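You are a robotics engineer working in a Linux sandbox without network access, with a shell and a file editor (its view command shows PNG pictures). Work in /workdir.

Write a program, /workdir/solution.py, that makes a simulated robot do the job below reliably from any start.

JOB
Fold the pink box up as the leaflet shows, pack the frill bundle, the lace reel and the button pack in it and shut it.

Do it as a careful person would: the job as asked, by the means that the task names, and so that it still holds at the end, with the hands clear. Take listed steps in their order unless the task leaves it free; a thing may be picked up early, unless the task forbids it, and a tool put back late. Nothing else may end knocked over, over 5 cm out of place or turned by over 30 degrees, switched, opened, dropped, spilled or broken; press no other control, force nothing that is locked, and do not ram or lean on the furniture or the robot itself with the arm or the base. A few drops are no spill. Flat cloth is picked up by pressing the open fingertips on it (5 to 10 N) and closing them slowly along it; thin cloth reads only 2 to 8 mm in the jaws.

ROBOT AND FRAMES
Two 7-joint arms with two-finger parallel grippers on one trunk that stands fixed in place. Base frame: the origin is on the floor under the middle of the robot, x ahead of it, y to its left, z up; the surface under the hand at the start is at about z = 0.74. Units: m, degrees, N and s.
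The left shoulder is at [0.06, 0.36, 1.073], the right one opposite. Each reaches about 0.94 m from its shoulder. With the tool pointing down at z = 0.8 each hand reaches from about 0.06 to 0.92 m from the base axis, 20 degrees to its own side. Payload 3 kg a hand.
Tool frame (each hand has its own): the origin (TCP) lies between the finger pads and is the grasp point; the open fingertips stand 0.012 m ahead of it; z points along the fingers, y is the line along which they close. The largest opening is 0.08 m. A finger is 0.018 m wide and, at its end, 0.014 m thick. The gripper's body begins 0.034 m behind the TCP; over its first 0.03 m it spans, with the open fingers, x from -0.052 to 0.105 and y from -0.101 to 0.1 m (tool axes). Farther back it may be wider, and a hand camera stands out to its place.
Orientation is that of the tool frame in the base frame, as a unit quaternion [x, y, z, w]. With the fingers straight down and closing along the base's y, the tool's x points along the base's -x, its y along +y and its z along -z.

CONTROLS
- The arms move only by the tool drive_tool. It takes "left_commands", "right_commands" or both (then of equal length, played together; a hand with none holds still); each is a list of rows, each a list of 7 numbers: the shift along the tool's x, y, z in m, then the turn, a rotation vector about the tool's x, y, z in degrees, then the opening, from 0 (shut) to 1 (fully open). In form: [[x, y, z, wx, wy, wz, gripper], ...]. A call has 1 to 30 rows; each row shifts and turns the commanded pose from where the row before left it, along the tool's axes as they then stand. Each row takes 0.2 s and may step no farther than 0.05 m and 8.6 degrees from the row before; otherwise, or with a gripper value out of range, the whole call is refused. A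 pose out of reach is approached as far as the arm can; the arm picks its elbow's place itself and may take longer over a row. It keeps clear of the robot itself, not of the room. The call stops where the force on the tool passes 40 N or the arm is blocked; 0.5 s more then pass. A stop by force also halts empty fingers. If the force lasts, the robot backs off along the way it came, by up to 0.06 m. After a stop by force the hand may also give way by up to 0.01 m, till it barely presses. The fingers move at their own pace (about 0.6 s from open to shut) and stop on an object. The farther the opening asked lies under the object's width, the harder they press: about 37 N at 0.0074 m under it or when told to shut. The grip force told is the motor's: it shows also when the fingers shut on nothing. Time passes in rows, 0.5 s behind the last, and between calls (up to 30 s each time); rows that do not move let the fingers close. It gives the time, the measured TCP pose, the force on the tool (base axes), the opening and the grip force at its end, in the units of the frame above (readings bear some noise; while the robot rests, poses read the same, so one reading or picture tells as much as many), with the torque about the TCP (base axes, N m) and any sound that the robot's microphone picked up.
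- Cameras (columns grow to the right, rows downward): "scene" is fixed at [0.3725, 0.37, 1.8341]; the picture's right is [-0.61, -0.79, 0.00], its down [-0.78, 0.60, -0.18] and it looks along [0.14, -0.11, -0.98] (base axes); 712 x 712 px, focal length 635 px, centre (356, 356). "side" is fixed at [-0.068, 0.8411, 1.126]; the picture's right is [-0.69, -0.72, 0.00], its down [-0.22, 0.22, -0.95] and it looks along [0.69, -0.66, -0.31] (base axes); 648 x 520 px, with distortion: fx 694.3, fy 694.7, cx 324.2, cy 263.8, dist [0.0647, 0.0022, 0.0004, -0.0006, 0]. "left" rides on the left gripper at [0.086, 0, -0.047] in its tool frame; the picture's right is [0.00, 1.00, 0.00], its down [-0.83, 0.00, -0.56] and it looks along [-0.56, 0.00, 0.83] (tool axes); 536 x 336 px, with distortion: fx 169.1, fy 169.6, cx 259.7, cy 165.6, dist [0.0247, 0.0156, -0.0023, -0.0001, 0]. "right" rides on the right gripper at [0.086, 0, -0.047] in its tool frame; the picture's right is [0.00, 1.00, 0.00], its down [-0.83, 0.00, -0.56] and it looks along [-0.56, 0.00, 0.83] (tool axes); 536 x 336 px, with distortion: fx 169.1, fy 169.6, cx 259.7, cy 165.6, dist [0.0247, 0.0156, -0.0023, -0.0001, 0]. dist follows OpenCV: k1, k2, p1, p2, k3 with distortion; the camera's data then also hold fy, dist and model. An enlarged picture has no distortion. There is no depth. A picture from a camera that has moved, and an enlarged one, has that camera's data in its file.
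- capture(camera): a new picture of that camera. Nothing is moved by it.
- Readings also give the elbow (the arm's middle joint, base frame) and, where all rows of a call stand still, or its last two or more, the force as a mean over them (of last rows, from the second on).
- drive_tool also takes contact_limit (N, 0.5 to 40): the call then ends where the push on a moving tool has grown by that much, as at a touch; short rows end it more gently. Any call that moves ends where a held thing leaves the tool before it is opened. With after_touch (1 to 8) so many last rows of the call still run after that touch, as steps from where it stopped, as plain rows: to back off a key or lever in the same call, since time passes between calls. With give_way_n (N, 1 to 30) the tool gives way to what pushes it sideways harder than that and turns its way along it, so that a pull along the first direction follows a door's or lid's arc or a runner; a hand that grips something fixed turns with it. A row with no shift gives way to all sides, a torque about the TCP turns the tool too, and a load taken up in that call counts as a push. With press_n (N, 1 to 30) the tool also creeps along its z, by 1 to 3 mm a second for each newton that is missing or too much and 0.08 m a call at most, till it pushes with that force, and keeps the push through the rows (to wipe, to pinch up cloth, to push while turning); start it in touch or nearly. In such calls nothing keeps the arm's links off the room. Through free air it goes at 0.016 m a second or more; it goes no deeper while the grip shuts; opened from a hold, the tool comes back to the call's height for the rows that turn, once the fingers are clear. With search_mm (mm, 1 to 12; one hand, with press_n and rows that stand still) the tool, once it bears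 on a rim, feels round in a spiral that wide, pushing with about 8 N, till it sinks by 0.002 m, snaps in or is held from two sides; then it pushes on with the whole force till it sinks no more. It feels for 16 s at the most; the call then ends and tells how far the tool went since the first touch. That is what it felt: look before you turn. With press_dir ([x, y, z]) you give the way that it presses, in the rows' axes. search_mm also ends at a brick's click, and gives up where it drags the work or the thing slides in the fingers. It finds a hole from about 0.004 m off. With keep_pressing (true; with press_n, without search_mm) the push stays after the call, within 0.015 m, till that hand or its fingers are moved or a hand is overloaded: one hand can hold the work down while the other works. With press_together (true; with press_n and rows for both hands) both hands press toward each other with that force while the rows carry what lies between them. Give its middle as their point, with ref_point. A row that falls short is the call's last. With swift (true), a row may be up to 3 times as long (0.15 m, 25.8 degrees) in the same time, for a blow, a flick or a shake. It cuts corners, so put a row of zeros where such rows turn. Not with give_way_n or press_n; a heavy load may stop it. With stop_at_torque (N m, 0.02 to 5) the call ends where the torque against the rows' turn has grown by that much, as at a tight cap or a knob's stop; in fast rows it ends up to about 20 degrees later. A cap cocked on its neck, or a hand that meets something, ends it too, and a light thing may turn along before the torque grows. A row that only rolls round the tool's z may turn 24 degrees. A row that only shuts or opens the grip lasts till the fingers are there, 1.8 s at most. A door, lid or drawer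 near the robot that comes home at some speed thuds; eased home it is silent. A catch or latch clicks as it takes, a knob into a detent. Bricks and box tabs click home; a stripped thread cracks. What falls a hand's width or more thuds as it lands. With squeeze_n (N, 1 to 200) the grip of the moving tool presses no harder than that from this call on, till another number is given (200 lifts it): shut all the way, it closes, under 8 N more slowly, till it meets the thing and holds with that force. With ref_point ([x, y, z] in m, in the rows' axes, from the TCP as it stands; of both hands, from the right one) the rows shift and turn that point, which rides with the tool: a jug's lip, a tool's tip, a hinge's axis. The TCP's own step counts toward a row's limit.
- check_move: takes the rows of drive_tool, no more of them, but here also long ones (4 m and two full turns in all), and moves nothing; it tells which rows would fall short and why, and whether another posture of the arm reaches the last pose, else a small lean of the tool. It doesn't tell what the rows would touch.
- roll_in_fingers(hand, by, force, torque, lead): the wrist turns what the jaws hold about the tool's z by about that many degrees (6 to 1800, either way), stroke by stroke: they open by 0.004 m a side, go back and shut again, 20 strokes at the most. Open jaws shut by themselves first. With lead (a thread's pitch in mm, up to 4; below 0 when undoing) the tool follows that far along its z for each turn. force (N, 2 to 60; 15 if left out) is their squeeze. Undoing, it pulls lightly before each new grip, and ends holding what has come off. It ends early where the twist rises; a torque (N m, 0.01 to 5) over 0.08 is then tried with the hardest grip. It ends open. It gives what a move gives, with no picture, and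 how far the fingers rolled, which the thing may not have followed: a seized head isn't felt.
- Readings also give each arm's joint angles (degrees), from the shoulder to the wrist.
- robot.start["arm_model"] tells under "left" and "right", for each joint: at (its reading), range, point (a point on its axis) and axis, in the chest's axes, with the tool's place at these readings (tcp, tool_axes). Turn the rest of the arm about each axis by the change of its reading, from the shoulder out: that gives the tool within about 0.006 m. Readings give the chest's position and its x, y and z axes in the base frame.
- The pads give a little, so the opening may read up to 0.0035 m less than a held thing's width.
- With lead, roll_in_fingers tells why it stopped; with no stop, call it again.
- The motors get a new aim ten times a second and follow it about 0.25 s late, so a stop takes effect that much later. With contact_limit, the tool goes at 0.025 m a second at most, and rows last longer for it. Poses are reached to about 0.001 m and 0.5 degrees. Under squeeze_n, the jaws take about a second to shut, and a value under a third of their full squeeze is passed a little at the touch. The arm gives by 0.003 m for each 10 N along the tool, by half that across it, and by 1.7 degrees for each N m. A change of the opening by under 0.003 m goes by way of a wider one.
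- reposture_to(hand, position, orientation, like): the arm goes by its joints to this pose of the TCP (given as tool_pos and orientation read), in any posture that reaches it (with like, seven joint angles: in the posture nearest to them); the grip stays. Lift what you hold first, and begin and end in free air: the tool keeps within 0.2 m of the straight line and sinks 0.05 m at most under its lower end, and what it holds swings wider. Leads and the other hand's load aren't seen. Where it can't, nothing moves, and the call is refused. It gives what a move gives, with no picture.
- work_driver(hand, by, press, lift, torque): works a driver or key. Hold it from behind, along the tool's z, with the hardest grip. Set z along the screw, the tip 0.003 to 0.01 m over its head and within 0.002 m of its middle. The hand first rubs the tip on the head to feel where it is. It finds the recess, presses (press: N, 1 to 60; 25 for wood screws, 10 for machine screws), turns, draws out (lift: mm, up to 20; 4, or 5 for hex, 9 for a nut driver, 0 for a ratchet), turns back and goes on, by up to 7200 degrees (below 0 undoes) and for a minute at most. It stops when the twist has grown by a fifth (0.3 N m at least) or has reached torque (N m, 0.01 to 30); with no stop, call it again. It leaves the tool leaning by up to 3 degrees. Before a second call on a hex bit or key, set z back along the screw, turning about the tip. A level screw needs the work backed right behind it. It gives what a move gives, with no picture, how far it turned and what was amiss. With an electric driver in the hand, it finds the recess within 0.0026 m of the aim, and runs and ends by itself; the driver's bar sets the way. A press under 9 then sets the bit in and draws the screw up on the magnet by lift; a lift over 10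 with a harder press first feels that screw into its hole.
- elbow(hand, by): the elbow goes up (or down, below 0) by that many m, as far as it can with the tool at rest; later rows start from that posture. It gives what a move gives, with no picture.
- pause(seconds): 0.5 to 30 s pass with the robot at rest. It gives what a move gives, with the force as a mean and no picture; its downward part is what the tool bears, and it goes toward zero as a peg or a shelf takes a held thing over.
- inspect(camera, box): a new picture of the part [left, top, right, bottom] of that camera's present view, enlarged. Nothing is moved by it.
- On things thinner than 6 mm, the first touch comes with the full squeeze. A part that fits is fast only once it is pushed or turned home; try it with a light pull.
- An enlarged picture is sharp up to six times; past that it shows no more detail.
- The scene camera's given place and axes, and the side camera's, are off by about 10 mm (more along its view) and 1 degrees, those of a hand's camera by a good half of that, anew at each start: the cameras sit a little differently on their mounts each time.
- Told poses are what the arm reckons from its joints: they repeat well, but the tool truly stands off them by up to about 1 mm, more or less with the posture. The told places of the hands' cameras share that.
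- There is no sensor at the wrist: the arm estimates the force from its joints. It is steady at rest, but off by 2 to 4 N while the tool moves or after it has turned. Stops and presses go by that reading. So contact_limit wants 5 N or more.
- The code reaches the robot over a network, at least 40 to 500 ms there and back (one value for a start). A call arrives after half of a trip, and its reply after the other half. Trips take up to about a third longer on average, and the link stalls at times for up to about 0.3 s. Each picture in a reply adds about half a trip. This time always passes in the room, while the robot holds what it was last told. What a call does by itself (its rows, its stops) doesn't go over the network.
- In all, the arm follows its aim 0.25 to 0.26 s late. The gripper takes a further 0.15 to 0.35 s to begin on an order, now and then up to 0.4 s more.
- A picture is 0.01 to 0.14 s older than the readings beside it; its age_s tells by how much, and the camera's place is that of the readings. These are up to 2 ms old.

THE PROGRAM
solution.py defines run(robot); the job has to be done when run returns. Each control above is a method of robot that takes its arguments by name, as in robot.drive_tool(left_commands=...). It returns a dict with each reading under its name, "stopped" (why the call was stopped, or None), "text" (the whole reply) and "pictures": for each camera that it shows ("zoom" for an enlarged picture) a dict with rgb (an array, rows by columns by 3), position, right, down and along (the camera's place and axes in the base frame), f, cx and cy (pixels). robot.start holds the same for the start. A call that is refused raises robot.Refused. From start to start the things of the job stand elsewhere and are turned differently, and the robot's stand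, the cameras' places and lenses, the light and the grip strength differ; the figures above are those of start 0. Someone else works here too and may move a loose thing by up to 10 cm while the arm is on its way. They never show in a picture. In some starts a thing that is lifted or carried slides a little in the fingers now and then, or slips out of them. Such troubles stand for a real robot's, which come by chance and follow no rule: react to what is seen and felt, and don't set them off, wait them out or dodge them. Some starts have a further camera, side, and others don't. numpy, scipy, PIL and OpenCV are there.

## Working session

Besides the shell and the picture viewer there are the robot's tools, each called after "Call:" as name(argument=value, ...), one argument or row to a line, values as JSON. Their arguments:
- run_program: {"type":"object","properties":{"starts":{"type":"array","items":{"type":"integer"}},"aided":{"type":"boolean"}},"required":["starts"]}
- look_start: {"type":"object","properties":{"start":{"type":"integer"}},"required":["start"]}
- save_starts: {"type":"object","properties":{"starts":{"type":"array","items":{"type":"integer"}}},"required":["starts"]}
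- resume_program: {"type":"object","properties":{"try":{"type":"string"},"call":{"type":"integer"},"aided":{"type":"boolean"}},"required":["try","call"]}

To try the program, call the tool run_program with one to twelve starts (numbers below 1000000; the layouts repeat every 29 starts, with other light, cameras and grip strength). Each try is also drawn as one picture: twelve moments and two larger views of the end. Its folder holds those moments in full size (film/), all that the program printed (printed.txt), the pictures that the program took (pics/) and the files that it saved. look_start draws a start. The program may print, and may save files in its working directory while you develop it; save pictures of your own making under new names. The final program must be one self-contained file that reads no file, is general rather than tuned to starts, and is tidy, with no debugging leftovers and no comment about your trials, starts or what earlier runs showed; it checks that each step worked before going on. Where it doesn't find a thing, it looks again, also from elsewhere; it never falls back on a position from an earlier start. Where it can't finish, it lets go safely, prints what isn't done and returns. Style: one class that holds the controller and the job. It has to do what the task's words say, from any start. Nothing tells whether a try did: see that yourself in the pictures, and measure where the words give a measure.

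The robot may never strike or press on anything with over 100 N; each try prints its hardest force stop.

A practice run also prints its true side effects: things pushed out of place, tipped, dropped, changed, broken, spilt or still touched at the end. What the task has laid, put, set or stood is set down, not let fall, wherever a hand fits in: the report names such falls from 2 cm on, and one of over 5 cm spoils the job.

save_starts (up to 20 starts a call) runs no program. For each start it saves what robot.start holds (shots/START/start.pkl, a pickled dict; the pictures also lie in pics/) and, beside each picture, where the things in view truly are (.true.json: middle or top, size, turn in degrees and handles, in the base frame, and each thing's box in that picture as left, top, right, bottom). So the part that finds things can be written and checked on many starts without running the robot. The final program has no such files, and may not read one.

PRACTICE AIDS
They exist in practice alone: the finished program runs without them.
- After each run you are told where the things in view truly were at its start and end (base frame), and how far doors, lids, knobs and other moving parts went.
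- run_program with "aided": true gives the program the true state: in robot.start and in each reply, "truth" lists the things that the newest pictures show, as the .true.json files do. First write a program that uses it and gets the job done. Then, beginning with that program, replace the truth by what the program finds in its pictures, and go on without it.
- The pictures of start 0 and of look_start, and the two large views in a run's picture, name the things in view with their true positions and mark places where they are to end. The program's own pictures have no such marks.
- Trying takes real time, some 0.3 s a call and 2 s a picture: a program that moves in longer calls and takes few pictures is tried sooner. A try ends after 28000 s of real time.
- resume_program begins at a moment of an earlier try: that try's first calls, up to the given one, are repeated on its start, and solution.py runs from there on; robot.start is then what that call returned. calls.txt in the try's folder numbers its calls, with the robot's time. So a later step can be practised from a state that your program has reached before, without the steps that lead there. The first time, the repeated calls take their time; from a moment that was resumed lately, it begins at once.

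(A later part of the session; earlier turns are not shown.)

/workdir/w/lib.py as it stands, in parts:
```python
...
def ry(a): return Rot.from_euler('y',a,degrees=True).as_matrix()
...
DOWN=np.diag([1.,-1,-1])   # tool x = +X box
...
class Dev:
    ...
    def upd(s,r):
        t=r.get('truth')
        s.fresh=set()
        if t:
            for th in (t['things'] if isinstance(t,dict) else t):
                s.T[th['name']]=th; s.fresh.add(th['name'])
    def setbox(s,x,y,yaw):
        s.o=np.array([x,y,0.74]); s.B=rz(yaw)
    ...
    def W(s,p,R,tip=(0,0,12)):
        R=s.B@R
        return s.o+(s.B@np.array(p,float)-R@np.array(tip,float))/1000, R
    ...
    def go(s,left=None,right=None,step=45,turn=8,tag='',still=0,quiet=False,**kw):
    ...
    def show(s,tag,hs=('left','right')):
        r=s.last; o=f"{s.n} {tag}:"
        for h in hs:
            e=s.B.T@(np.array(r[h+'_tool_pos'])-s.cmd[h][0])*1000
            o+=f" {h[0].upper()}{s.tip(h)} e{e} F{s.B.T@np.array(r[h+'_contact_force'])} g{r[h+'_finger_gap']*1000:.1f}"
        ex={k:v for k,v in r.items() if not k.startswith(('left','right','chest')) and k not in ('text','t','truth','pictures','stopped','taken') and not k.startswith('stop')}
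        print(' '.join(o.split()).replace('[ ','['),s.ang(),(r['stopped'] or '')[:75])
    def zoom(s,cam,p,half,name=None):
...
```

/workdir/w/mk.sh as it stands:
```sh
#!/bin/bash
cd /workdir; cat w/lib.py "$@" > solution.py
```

```bash
cd /workdir
cat > w/e7.py <<'E'
def run(robot):
    d=Dev(robot,(0.527,0.117,181.0))
    def P(s,th,r,beta,y,dz=0):
        a=np.radians(th)
        return d.W((s*(101.5+r*np.cos(a)),y,1.0+dz+r*np.sin(a)),ry(s*beta)@DOWN,(-9*s,0,12))
    def both(seq,**kw):
        d.go(left=[P(1,*q[:3],-25,*q[3:]) for q in seq],right=[P(-1,*q[:3],25,*q[3:]) for q in seq],**kw)
    d.go(left=[d.W((165,-25,150),DOWN)],right=[d.W((-120,150,200),DOWN),d.W((-150,25,150),DOWN)],quiet=True)
    both([(0,58,0,10)],quiet=True)
    d.zoom('side',(0,0,100),280)
    both([(0,58,0,0)],step=3,tag='down')
    both([(0,48,0,0)],step=1.5,tag='squeeze')
    both([(a,48,0) for a in range(8,49,8)],tag='arc')
    d.zoom('side',(0,0,50),220)
    both([(48,62,0),(20,66,10)],step=8,tag='rel')
    for A in (70,90,105,115,125):
        a0=d.T['pink box right side']['now']
        if a0<15: return
        if a0<60: both([(a0-15,64,20),(a0-15,44,20)],quiet=True,step=8); a1=a0-15
        else: a1=a0-10
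        both([(a,44-14*(a-a1)/(A-a1),20) for a in np.linspace(a1,A,8)],tag='to%d'%A)
        both([(a,32,20) for a in np.linspace(A,A-45,5)],tag='back')
    d.zoom('side',(0,0,50),220)
    d.last=robot.pause(seconds=30); d.upd(d.last); d.show('30s')
E
w/mk.sh w/e7.py
```

```text
(no output)
```

Call:
run_program(
  starts=[12],
  aided=true,
)

```text
start 12: the program ran to its end; ended at 16 s after 8 calls; force stops 0; side effects: none; picture: runs/014_start12/film.png
truly, at the start (base frame, m): pink box middle [0.527, 0.117, 0.741], turned -179.0 degrees; frill bundle middle [0.369, 0.333, 0.75], turned -104.0 degrees; pink box inside top [0.527, 0.115, 0.743], turned -179.0 degrees; lace reel middle [0.513, -0.315, 0.75], turned 19.0 degrees; button pack middle [0.411, -0.267, 0.75], turned -13.0 degrees; pink box lid flap middle [0.533, -0.193, 0.741], turned to 0.0 degrees (shut 90.0, open 0.0); pink box inner wall middle [0.524, 0.284, 0.741], turned to -0.0 degrees (shut 90.0, open 0.0); pink box wall top middle [0.524, 0.255, 0.741], turned to -0.0 degrees (shut 90.0, open 0.0); pink box front wall middle [0.525, 0.225, 0.741], turned to -0.0 degrees (shut 90.0, open 0.0); pink box lid middle [0.531, -0.094, 0.741], turned to 0.0 degrees (shut 90.0, open 0.0); pink box left lid wing middle [0.649, -0.095, 0.741], turned to 0.0 degrees (shut 90.0, open 0.0); pink box right front ear middle [0.397, 0.222, 0.741], turned to -0.0 degrees (shut 90.0, open 0.0); pink box left front ear middle [0.653, 0.227, 0.741], turned to -0.0 degrees (shut 90.0, open 0.0); pink box right lid wing middle [0.414, -0.1, 0.741], turned to 0.0 degrees (shut 90.0, open 0.0); pink box back wall middle [0.529, 0.009, 0.741], turned to -0.0 degrees (shut 90.0, open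 0.0); pink box left back ear middle [0.657, 0.012, 0.741], turned to 0.0 degrees (shut 90.0, open 0.0)
truly, at the end (base frame, m): pink box middle [0.531, 0.114, 0.741], turned -180.0 degrees; frill bundle middle [0.369, 0.333, 0.75], turned -104.0 degrees; pink box inside top [0.531, 0.112, 0.743], turned -180.0 degrees; lace reel middle [0.513, -0.315, 0.75], turned 19.0 degrees; button pack middle [0.411, -0.267, 0.75], turned -13.0 degrees; pink box left side middle [0.659, 0.114, 0.742], turned to 0.9 degrees (shut 90.0, open 0.0); pink box right side middle [0.403, 0.114, 0.742], turned to 1.1 degrees (shut 90.0, open 0.0); pink box right front ear middle [0.403, 0.221, 0.742], turned to -0.0 degrees (shut 90.0, open 0.0); pink box left back ear middle [0.659, 0.006, 0.742], turned to 0.1 degrees (shut 90.0, open 0.0); box leaflet middle [0.813, 0.024, 0.873], turned -89.0 degrees; pink box left front ear middle [0.659, 0.221, 0.742], turned to -0.0 degrees (shut 90.0, open 0.0); pink box right back ear middle [0.403, 0.006, 0.742], turned to 0.2 degrees (shut 90.0, open 0.0); pink box back wall middle [0.531, 0.005, 0.742], turned to 0.0 degrees (shut 90.0, open 0.0); pink box front wall middle [0.531, 0.222, 0.742], turned to 0.1 degrees (shut 90.0, open 0.0); pink box left lid wing middle [0.648, -0.101, 0.742], turned to 0.1 degrees (shut 90.0, open 0.0); pink box wall top middle [0.531, 0.252, 0.742], turned to -0.1 degrees (shut 90.0, open 0.0)
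truly, parts that move: pink box lid flap turns from 90 (shut) to 0 (open) degrees: 0 at the start, 0 to 0 on the way, 0 at the end; pink box inner wall turns from 90 (shut) to 0 (open) degrees: -0 at the start, -0 to -0 on the way, -0 at the end; pink box wall top turns from 90 (shut) to 0 (open) degrees: -0 at the start, -0.1 to -0 on the way, -0.1 at the end; pink box front wall turns from 90 (shut) to 0 (open) degrees: -0 at the start, -0 to 0.1 on the way, 0.1 at the end; pink box lid turns from 90 (shut) to 0 (open) degrees: 0 at the start, 0 to 0 on the way, 0 at the end; pink box left lid wing turns from 90 (shut) to 0 (open) degrees: 0 at the start, 0 to 0.1 on the way, 0.1 at the end; pink box right front ear turns from 90 (shut) to 0 (open) degrees: -0 at the start, -0 to -0 on the way, -0 at the end; pink box left front ear turns from 90 (shut) to 0 (open) degrees: -0 at the start, -0 to -0 on the way, -0 at the end
4 down: L[168.8 -24.9 1. ] e[0.3 0.1 0. ] F[0.5 -1.1 0.1] g80.1 R[-168. 23.4 3.7] e[0.6 -1.6 2.7] F[0.1 1.5 5.7] g80.1  |box 0,0,1 y-179 t0 
5 squeeze: L[162.6 -25.4 1. ] e[4. -0.4 0. ] F[11.1 -1.2 1.6] g80.1 R[-162.7 26.5 2.9] e[-4.1 1.5 1.9] F[-8.8 2.2 -0.3] g80.1  |box 0,2,2 y-180 t0 
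6 arc: L[142.7 -25. 37.1] e[0.1 0. 0.4] F[1.1 -0.2 -0.6] g80.1 R[-142.4 24.8 37.4] e[0.2 -0.2 0.7] F[-1. 2.5 -0.6] g80.1 Rs=1 Ls=1 |box -4,3,1 y-180 t0 
   !! right hand out of reach, approached as far as the arm can: row 7 (row 7: the arm is stretched; short by 0.007 m and 2.0 degrees)
8 rel: L[172.5 -25.1 22. ] e[0. 0. 0.] F[0.9 -0. -1. ] g80.1 R[-165.1 26.1 28.8] e[0. 0. 0.] F[-0.8 2.4 0.9] g80.1 Rs=1 Ls=1 |box -4,3,1 y-180 t0
```

```bash
cd /workdir; cat > w/top.py <<'E'
import pickle, numpy as np, cv2, json
from PIL import Image
ims=[]
for s in range(29):
    m=pickle.load(open(f'shots/{s}/start.pkl','rb'))['pictures']['scene']
    S=0.0035
    y,x=np.meshgrid(np.arange(0.7,-0.7,-S),np.arange(0.95,0.15,-S))
    q=np.stack([x,y,0*x+.741],-1)-m['position']; z=q@m['along']; u=q@m['right']/z*m['f']+m['cx']-.5; v=q@m['down']/z*m['f']+m['cy']-.5
    im=cv2.remap(m['rgb'],u.astype('f4'),v.astype('f4'),cv2.INTER_LINEAR)
    h=cv2.cvtColor(im,cv2.COLOR_RGB2HSV)
    k=((h[...,0]>21)&(h[...,0]<36)&(h[...,1]>70)&(h[...,2]>80)&(x<0.55)&(abs(y)<0.5))
    P=np.c_[x[k],y[k]]; best=None
    rng=np.random.default_rng(0)
    for _ in range(300):
        a,b=P[rng.integers(len(P),size=2)]
        if abs(a[1]-b[1])<0.1: continue
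        sl=(b[0]-a[0])/(b[1]-a[1]); i=abs(P[:,0]-a[0]-sl*(P[:,1]-a[1]))<0.008
        if best is None or i.sum()>best.sum(): best=i
    c=np.polyfit(P[best,1],P[best,0],1)
    T={}
    for cc in ['scene','left','right','side']:
        for t in json.load(open(f'shots/{s}/pics/000_{cc}.true.json'))['things']: T[t['name']]=t
    print(s,'tape x0 %.3f yaw %.0f'%(c[1],-np.degrees(np.arctan(c[0]))),'y',P[best,1].min().round(2),P[best,1].max().round(2),'box',T['pink box']['centre'][:2],T['pink box']['yaw'])
    for xx in (0.3,0.5,0.7): cv2.line(im,(0,int((0.95-xx)/S)),(12,int((0.95-xx)/S)),(255,255,0),1)
    cv2.line(im,(200,220),(200,229),(255,255,0),1)
    cv2.putText(im,str(s),(5,20),0,.7,(255,255,0),2); ims.append(im)
ims.append(ims[0]*0)
Image.fromarray(np.vstack([np.hstack(ims[r*5:r*5+5]) for r in range(6)])).save('w/v.png')
E
python3 w/top.py
```

```text
0 tape x0 0.379 yaw 0 y -0.27 0.5 box [0.589, 0.255] 166.0
1 tape x0 0.359 yaw 0 y -0.41 0.5 box [0.589, 0.149] 172.0
2 tape x0 0.414 yaw 0 y -0.5 0.4 box [0.623, 0.076] -167.0
3 tape x0 0.288 yaw -0 y -0.44 0.5 box [0.549, 0.118] 178.0
4 tape x0 0.330 yaw 0 y -0.4 0.49 box [0.536, 0.17] 180.0
5 tape x0 0.393 yaw 0 y -0.42 0.5 box [0.501, 0.164] 175.0
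6 tape x0 0.414 yaw 0 y -0.39 0.5 box [0.583, 0.063] 159.0
7 tape x0 0.369 yaw -1 y -0.5 0.42 box [0.57, 0.013] -178.0
8 tape x0 0.257 yaw 0 y -0.41 0.5 box [0.456, 0.122] -170.0
9 tape x0 0.401 yaw -1 y -0.4 0.5 box [0.565, 0.156] 149.0
10 tape x0 0.394 yaw 0 y -0.5 0.45 box [0.682, 0.025] 173.0
11 tape x0 0.404 yaw 0 y -0.5 0.41 box [0.634, 0.146] 168.0
12 tape x0 0.306 yaw 0 y -0.47 0.5 box [0.527, 0.117] -179.0
13 tape x0 0.285 yaw 1 y -0.5 0.47 box [0.474, 0.097] 170.0
14 tape x0 0.362 yaw -0 y -0.2 0.29 box [0.583, 0.102] 167.0
15 tape x0 0.274 yaw -0 y -0.23 0.47 box [0.461, -0.08] 24.0
16 tape x0 0.348 yaw -0 y -0.42 0.5 box [0.584, 0.206] -171.0
17 tape x0 0.260 yaw 0 y -0.5 0.46 box [0.494, 0.089] -175.0
18 tape x0 0.280 yaw -0 y -0.5 0.42 box [0.415, 0.022] -157.0
19 tape x0 0.376 yaw 0 y -0.45 0.5 box [0.558, 0.111] -160.0
20 tape x0 0.250 yaw -0 y -0.46 0.5 box [0.426, 0.13] -160.0
21 tape x0 0.368 yaw 0 y -0.44 0.47 box [0.508, 0.06] -173.0
22 tape x0 0.320 yaw 0 y -0.48 0.5 box [0.518, 0.087] -173.0
23 tape x0 0.313 yaw -0 y -0.5 0.49 box [0.513, 0.079] -178.0
24 tape x0 0.372 yaw 0 y -0.47 0.5 box [0.599, 0.122] -162.0
25 tape x0 0.418 yaw 0 y -0.5 0.5 box [0.686, 0.084] 170.0
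26 tape x0 0.327 yaw 0 y -0.5 0.21 box [0.462, 0.058] -169.0
27 tape x0 0.337 yaw -0 y -0.5 0.43 box [0.474, 0.026] -162.0
28 tape x0 0.272 yaw -1 y -0.43 0.5 box [0.511, 0.177] -168.0
```

View /workdir/w/v.png

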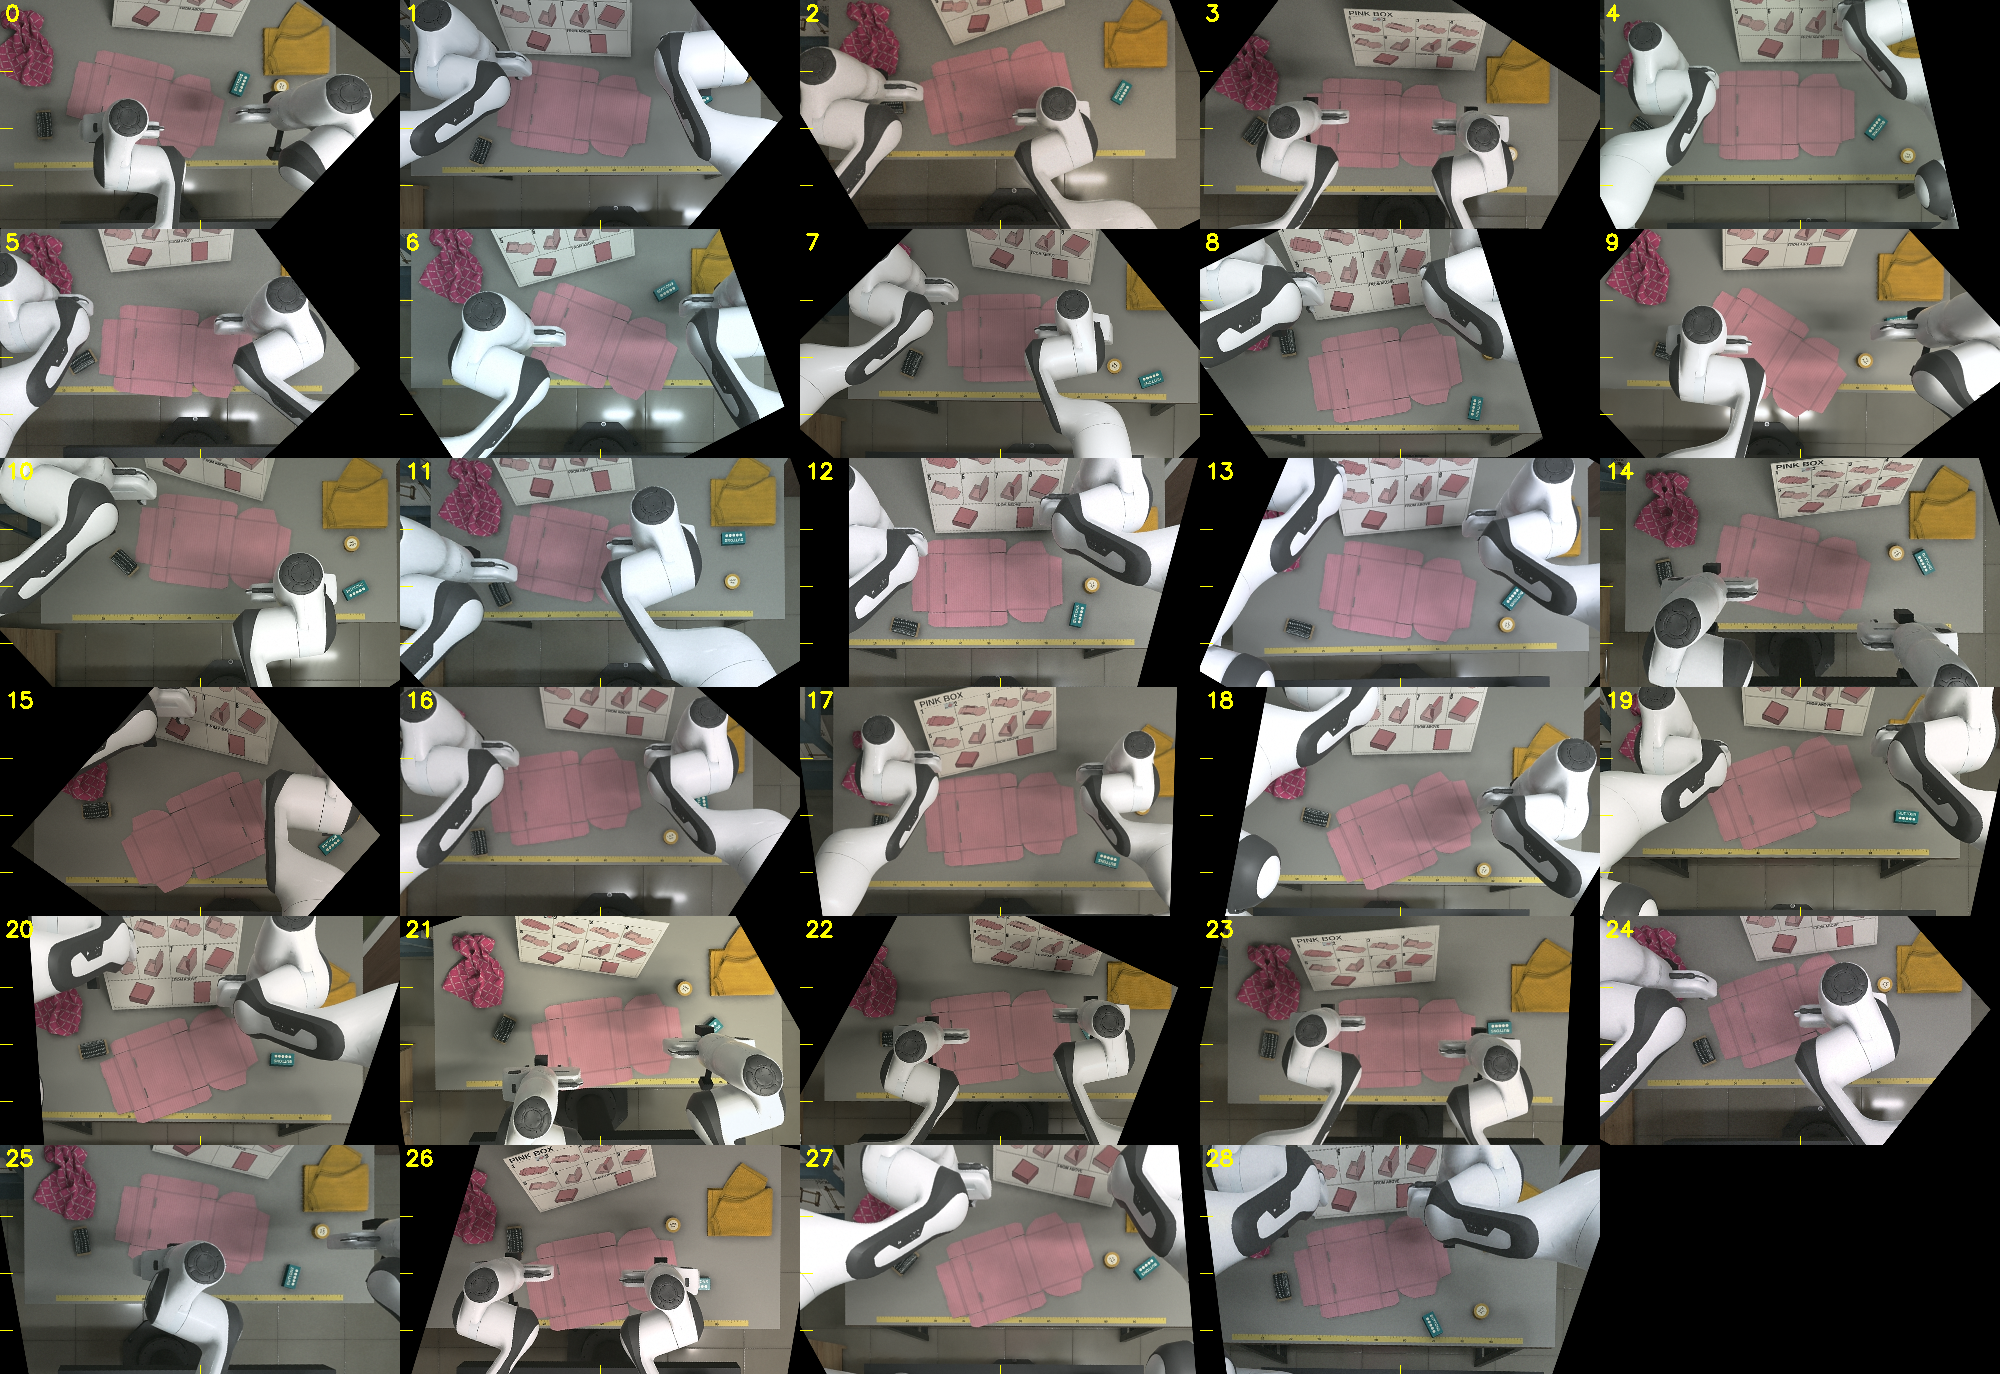

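```bash
cd /workdir
cat >> w/lib.py <<'E'
def truebox(d):
    T=d.T; b=T['pink box']; a=b['yaw']
    for m,n in (('pink box lid','pink box front wall'),('pink box back wall','pink box front wall'),('pink box right side','pink box left side')):
        if m in d.fresh and n in d.fresh and abs(T[m]['now'])<100:
            v=np.array(T[m]['pivot'])-T[n]['pivot']; a=np.degrees(np.arctan2(v[1],v[0]))-(0 if 'side' in m else 90); break
    d.setbox(b['centre'][0],b['centre'][1],a); print('box at',d.o.round(4).tolist(),round(a%360,1))
E
cat > w/e7.py <<'E'
def run(robot):
    d=Dev(robot); truebox(d)
    d.go(left=[d.W((0,50,150),DOWN),d.W((0,50,8),DOWN)],right=[d.W((150,400,250),DOWN)],quiet=True)
    d.go(left=[d.W((0,50,-0.5),DOWN)],step=1.5,still=2,tag='press')
    d.setbox(0.47,0.08,180)
    d.go(left=[d.W((0,50,-0.5),DOWN)],step=10,turn=3,tag='drag')
    d.go(left=[d.W((0,50,60),DOWN)],tag='up')
    d.zoom('scene',(0,0,0),300); truebox(d)
    def P(s,th,r,beta,y,dz=0):
        a=np.radians(th)
        return d.W((s*(101.5+r*np.cos(a)),y,1.0+dz+r*np.sin(a)),ry(s*beta)@DOWN,(-9*s,0,12))
    def both(seq,**kw):
        d.go(left=[P(-1,*q[:3],-25,*q[3:]) for q in seq],right=[P(1,*q[:3],25,*q[3:]) for q in seq],**kw)
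    d.go(left=[d.W((-165,-25,60),DOWN)],quiet=True)
    both([(0,58,0,60),(0,58,0,10)],quiet=True)
    d.zoom('side',(0,0,100),280)
    both([(0,58,0,0)],step=3,tag='down')
    both([(0,47,0,0)],step=1.5,tag='squeeze')
    both([(a,47,0) for a in range(8,49,8)],tag='arc')
    d.zoom('side',(0,0,50),220)
    both([(48,62,0),(20,66,10)],step=8,tag='rel')
    for A in (70,90,105,115,125):
        a0=d.T['pink box right side']['now']
        if a0<15: return
        if a0<60: both([(a0-15,64,20),(a0-15,44,20)],quiet=True,step=8); a1=a0-15
        else: a1=a0-10
        both([(a,44-14*(a-a1)/(A-a1),20) for a in np.linspace(a1,A,8)],tag='to%d'%A)
        both([(a,32,20) for a in np.linspace(A,A-45,5)],tag='back')
    d.zoom('side',(0,0,50),220)
    d.last=robot.pause(seconds=30); d.upd(d.last); d.show('30s')
E
w/mk.sh w/e7.py
```

```text
(no output)
```

Call:
run_program(
  starts=[12],
  aided=true,
)

```text
start 12: the program ran to its end; ended at 89 s after 30 calls; force stops 3, the hardest at 40 N; side effects: none; picture: runs/015_start12/film.png
truly, at the start (base frame, m): pink box middle [0.527, 0.117, 0.741], turned -179.0 degrees; frill bundle middle [0.369, 0.333, 0.75], turned -104.0 degrees; pink box inside top [0.527, 0.115, 0.743], turned -179.0 degrees; lace reel middle [0.513, -0.315, 0.75], turned 19.0 degrees; button pack middle [0.411, -0.267, 0.75], turned -13.0 degrees; pink box lid flap middle [0.533, -0.193, 0.741], turned to 0.0 degrees (shut 90.0, open 0.0); pink box inner wall middle [0.524, 0.284, 0.741], turned to -0.0 degrees (shut 90.0, open 0.0); pink box wall top middle [0.524, 0.255, 0.741], turned to -0.0 degrees (shut 90.0, open 0.0); pink box front wall middle [0.525, 0.225, 0.741], turned to -0.0 degrees (shut 90.0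, open 0.0); pink box lid middle [0.531, -0.094, 0.741], turned to 0.0 degrees (shut 90.0, open 0.0); pink box left lid wing middle [0.649, -0.095, 0.741], turned to 0.0 degrees (shut 90.0, open 0.0); pink box right front ear middle [0.397, 0.222, 0.741], turned to -0.0 degrees (shut 90.0, open 0.0); pink box left front ear middle [0.653, 0.227, 0.741], turned to -0.0 degrees (shut 90.0, open 0.0); pink box right lid wing middle [0.414, -0.1, 0.741], turned to 0.0 degrees (shut 90.0, open 0.0); pink box back wall middle [0.529, 0.009, 0.741], turned to -0.0 degrees (shut 90.0, open 0.0); pink box left back ear middle [0.657, 0.012, 0.741], turned to 0.0 degrees (shut 90.0, open 0.0)
truly, at the end (base frame, m): pink box middle [0.473, 0.091, 0.742], turned -178.0 degrees; frill bundle middle [0.363, 0.335, 0.75], turned -111.0 degrees; pink box inside top [0.473, 0.089, 0.743], turned -178.0 degrees; lace reel middle [0.513, -0.315, 0.75], turned 19.0 degrees; button pack middle [0.41, -0.269, 0.75], turned -11.0 degrees; pink box right side middle [0.345, 0.087, 0.748], turned to 13.6 degrees (shut 90.0, open 0.0); pink box left side middle [0.587, 0.095, 0.765], turned to 60.1 degrees (shut 90.0, open 0.0); pink box left front ear middle [0.584, 0.202, 0.764], turned to -0.1 degrees (shut 90.0, open 0.0); pink box right back ear middle [0.349, -0.021, 0.748], turned to 0.1 degrees (shut 90.0, open 0.0); pink box right front ear middle [0.342, 0.194, 0.748], turned to 0.1 degrees (shut 90.0, open 0.0); pink box back wall middle [0.476, -0.017, 0.742], turned to -0.0 degrees (shut 90.0, open 0.0); pink box front wall middle [0.469, 0.199, 0.742], turned to 0.3 degrees (shut 90.0, open 0.0); pink box left back ear middle [0.591, -0.012, 0.765], turned to 0.2 degrees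 (shut 90.0, open 0.0); pink box wall top middle [0.468, 0.229, 0.742], turned to -0.0 degrees (shut 90.0, open 0.0); pink box inner wall middle [0.467, 0.259, 0.742], turned to -0.0 degrees (shut 90.0, open 0.0); pink box right lid wing middle [0.363, -0.127, 0.742], turned to 1.3 degrees (shut 90.0, open 0.0)
truly, parts that move: pink box lid flap turns from 90 (shut) to 0 (open) degrees: 0 at the start, 0 to 0 on the way, 0 at the end; pink box inner wall turns from 90 (shut) to 0 (open) degrees: -0 at the start, -0 to -0 on the way, -0 at the end; pink box wall top turns from 90 (shut) to 0 (open) degrees: -0 at the start, -0 to -0 on the way, -0 at the end; pink box front wall turns from 90 (shut) to 0 (open) degrees: -0 at the start, -0 to 0.5 on the way, 0.3 at the end; pink box lid turns from 90 (shut) to 0 (open) degrees: 0 at the start, 0 to 0 on the way, 0 at the end; pink box left lid wing turns from 90 (shut) to 0 (open) degrees: 0 at the start, 0 to 0 on the way, 0 at the end; pink box right front ear turns from 90 (shut) to 0 (open) degrees: -0 at the start, -0 to 0.1 on the way, 0.1 at the end; pink box left front ear turns from 90 (shut) to 0 (open) degrees: -0 at the start, -0.9 to -0 on the way, -0.1 at the end
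t [0.512, 0.107, 0.74] 181.3
9 down: L[-168. -24.9 1.1] e[0.5 0.1 0.1] F[0.6 0.3 0.3] g80.1 R[167. 25.6 0.8] e[-1.5 0.6 -0.2] F[-1.5 0.7 1.3] g80.1  |box 0,0,1 y-179 t0 
10 squeeze: L[-164. -27.1 4.2] e[-6.4 -2.1 3.2] F[-14.9 -2.9 -0.9] g80.1 R[162. 25.2 0.7] e[4.4 0.2 -0.3] F[17.1 5.1 4.3] g80.1 Ls=1 |box -1,-1,2 y-178 t0 
11 arc: L[-147.1 -26.9 42. ] e[-5. -1.9 6.1] F[-10.9 -2.3 5.2] g80.1 R[145.8 25.7 37.7] e[3.8 0.6 1.8] F[15.2 7. 9. ] g80.1 Rs=44 Ls=50 fw=0 |box -3,0,1 y-178 t0 
13 rel: L[-171.9 -25.3 23.1] e[0.5 -0.3 1.1] F[0.9 -0. 4. ] g80.1 R[170.2 25.6 21.9] e[-2.1 0.6 -0.1] F[-1.7 3.3 -0.7] g80.1 Rs=18 Ls=22 |box -1,0,2 y-178 t0 
15 to70: L[-169. -25.9 4.6] e[0. 0. 0.] F[-0.7 -1.1 0.1] g80.1 R[167.3 26. 3.3] e[0. 0. 0.] F[2.3 2.1 4.3] g80.1 Rs=18 Ls=22 |box -1,0,2 y-178 t0 stopped in row 2 (right hand): the force on the tool passed its limit at 40
16 back: L[-138.7 -25.2 11.8] e[0.2 -0.2 0.4] F[0.1 -1.2 1.2] g80.1 R[139.4 24. 11.5] e[0.5 -0.9 0.1] F[-1. 4.1 -0.4] g80.1 Rs=23 Ls=66 |box -17,0,2 y-179 t0 
18 to90: L[-110.7 -24.8 29.2] e[-0.6 0.1 1.3] F[-3.4 1.4 0.6] g80.1 R[111. 23.9 29.5] e[1.1 -1.1 1.6] F[5.2 3.4 0.9] g80.1 Rs=58 Ls=128 Rw=1 |box -23,2,1 y-178 t0 
19 back: L[-132. -24.7 20.5] e[0.6 0.2 -0. ] F[-0.7 -0.7 0.3] g80.1 R[132.2 24.1 21.3] e[-0.3 -0.8 0.8] F[-0.1 2.2 0.4] g80.1 Rs=36 Ls=77 Rw=1 |box -15,2,4 y-179 t1 
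21 to105: L[-101.2 -24.3 27.1] e[1. 0.6 0.2] F[-0.7 -0.7 0.1] g80.1 R[102. 24.4 27.6] e[-0.2 -0.5 0.7] F[1.9 3.3 1.6] g80.1 Rs=28 Ls=68 Rw=1 |box 24,5,1 y-177 t0 
22 back: L[-125.6 -25. 25.8] e[0.3 -0. 0.2] F[0.3 -1.5 0.6] g80.1 R[125.9 24.3 26.1] e[0. -0.6 0.5] F[-1.7 3.6 0.3] g80.1 Rs=28 Ls=66 Rw=1 |box 24,5,2 y-177 t0 
24 to115: L[-96.6 -25.4 25.5] e[0.7 -0.4 0.4] F[1. 0.4 0.6] g80.1 R[97.3 24.1 24.8] e[0.1 -0.8 -0.3] F[1.7 3.2 0.5] g80.1 Rs=19 Ls=60 Lfe=-1 Rw=1 |box 35,17,2 y-179 t0 
25 back: L[-119.9 -25.1 28.3] e[1. -0.1 0.3] F[0.9 -0. 1.8] g80.1 R[120.9 24.7 28.6] e[0.1 -0.3 0.6] F[-2.1 2.9 0.5] g80.1 Rs=19 Ls=60 Rw=1 |box 36,17,2 y-179 t0 
27 to125: L[-91.3 -24.9 23.3] e[1.5 0.1 0.8] F[-0.1 0.4 0.4] g80.1 R[92.2 23.6 23. ] e[-0.5 -1.3 0.5] F[2. 2.4 0. ] g80.1 Rs=14 Ls=60 |box 39,15,2 y-178 t0 
28 back: L[-114.6 -24.5 29.5] e[0.9 0.4 0.1] F[1. -0.4 -0.2] g80.1 R[115. 24.6 30.1] e[-0.4 -0.4 0.7] F[-1.4 3.3 -0.2] g80.1 Rs=14 Ls=60 Rw=1 |box 39,15,2 y-178 t0 
29 30s: L[-114.6 -24.6 29.5] e[0.9 0.3 0.1] F[0.7 1.1 0.1] g80.1 R[114.8 24.6 29.9] e[-0.6 -0.3 0.5] F[-0.2 2.7 0. ] g80.1 Rs=14 Ls=60 Rw=1 |box 39,15,2 y-178 t0
```

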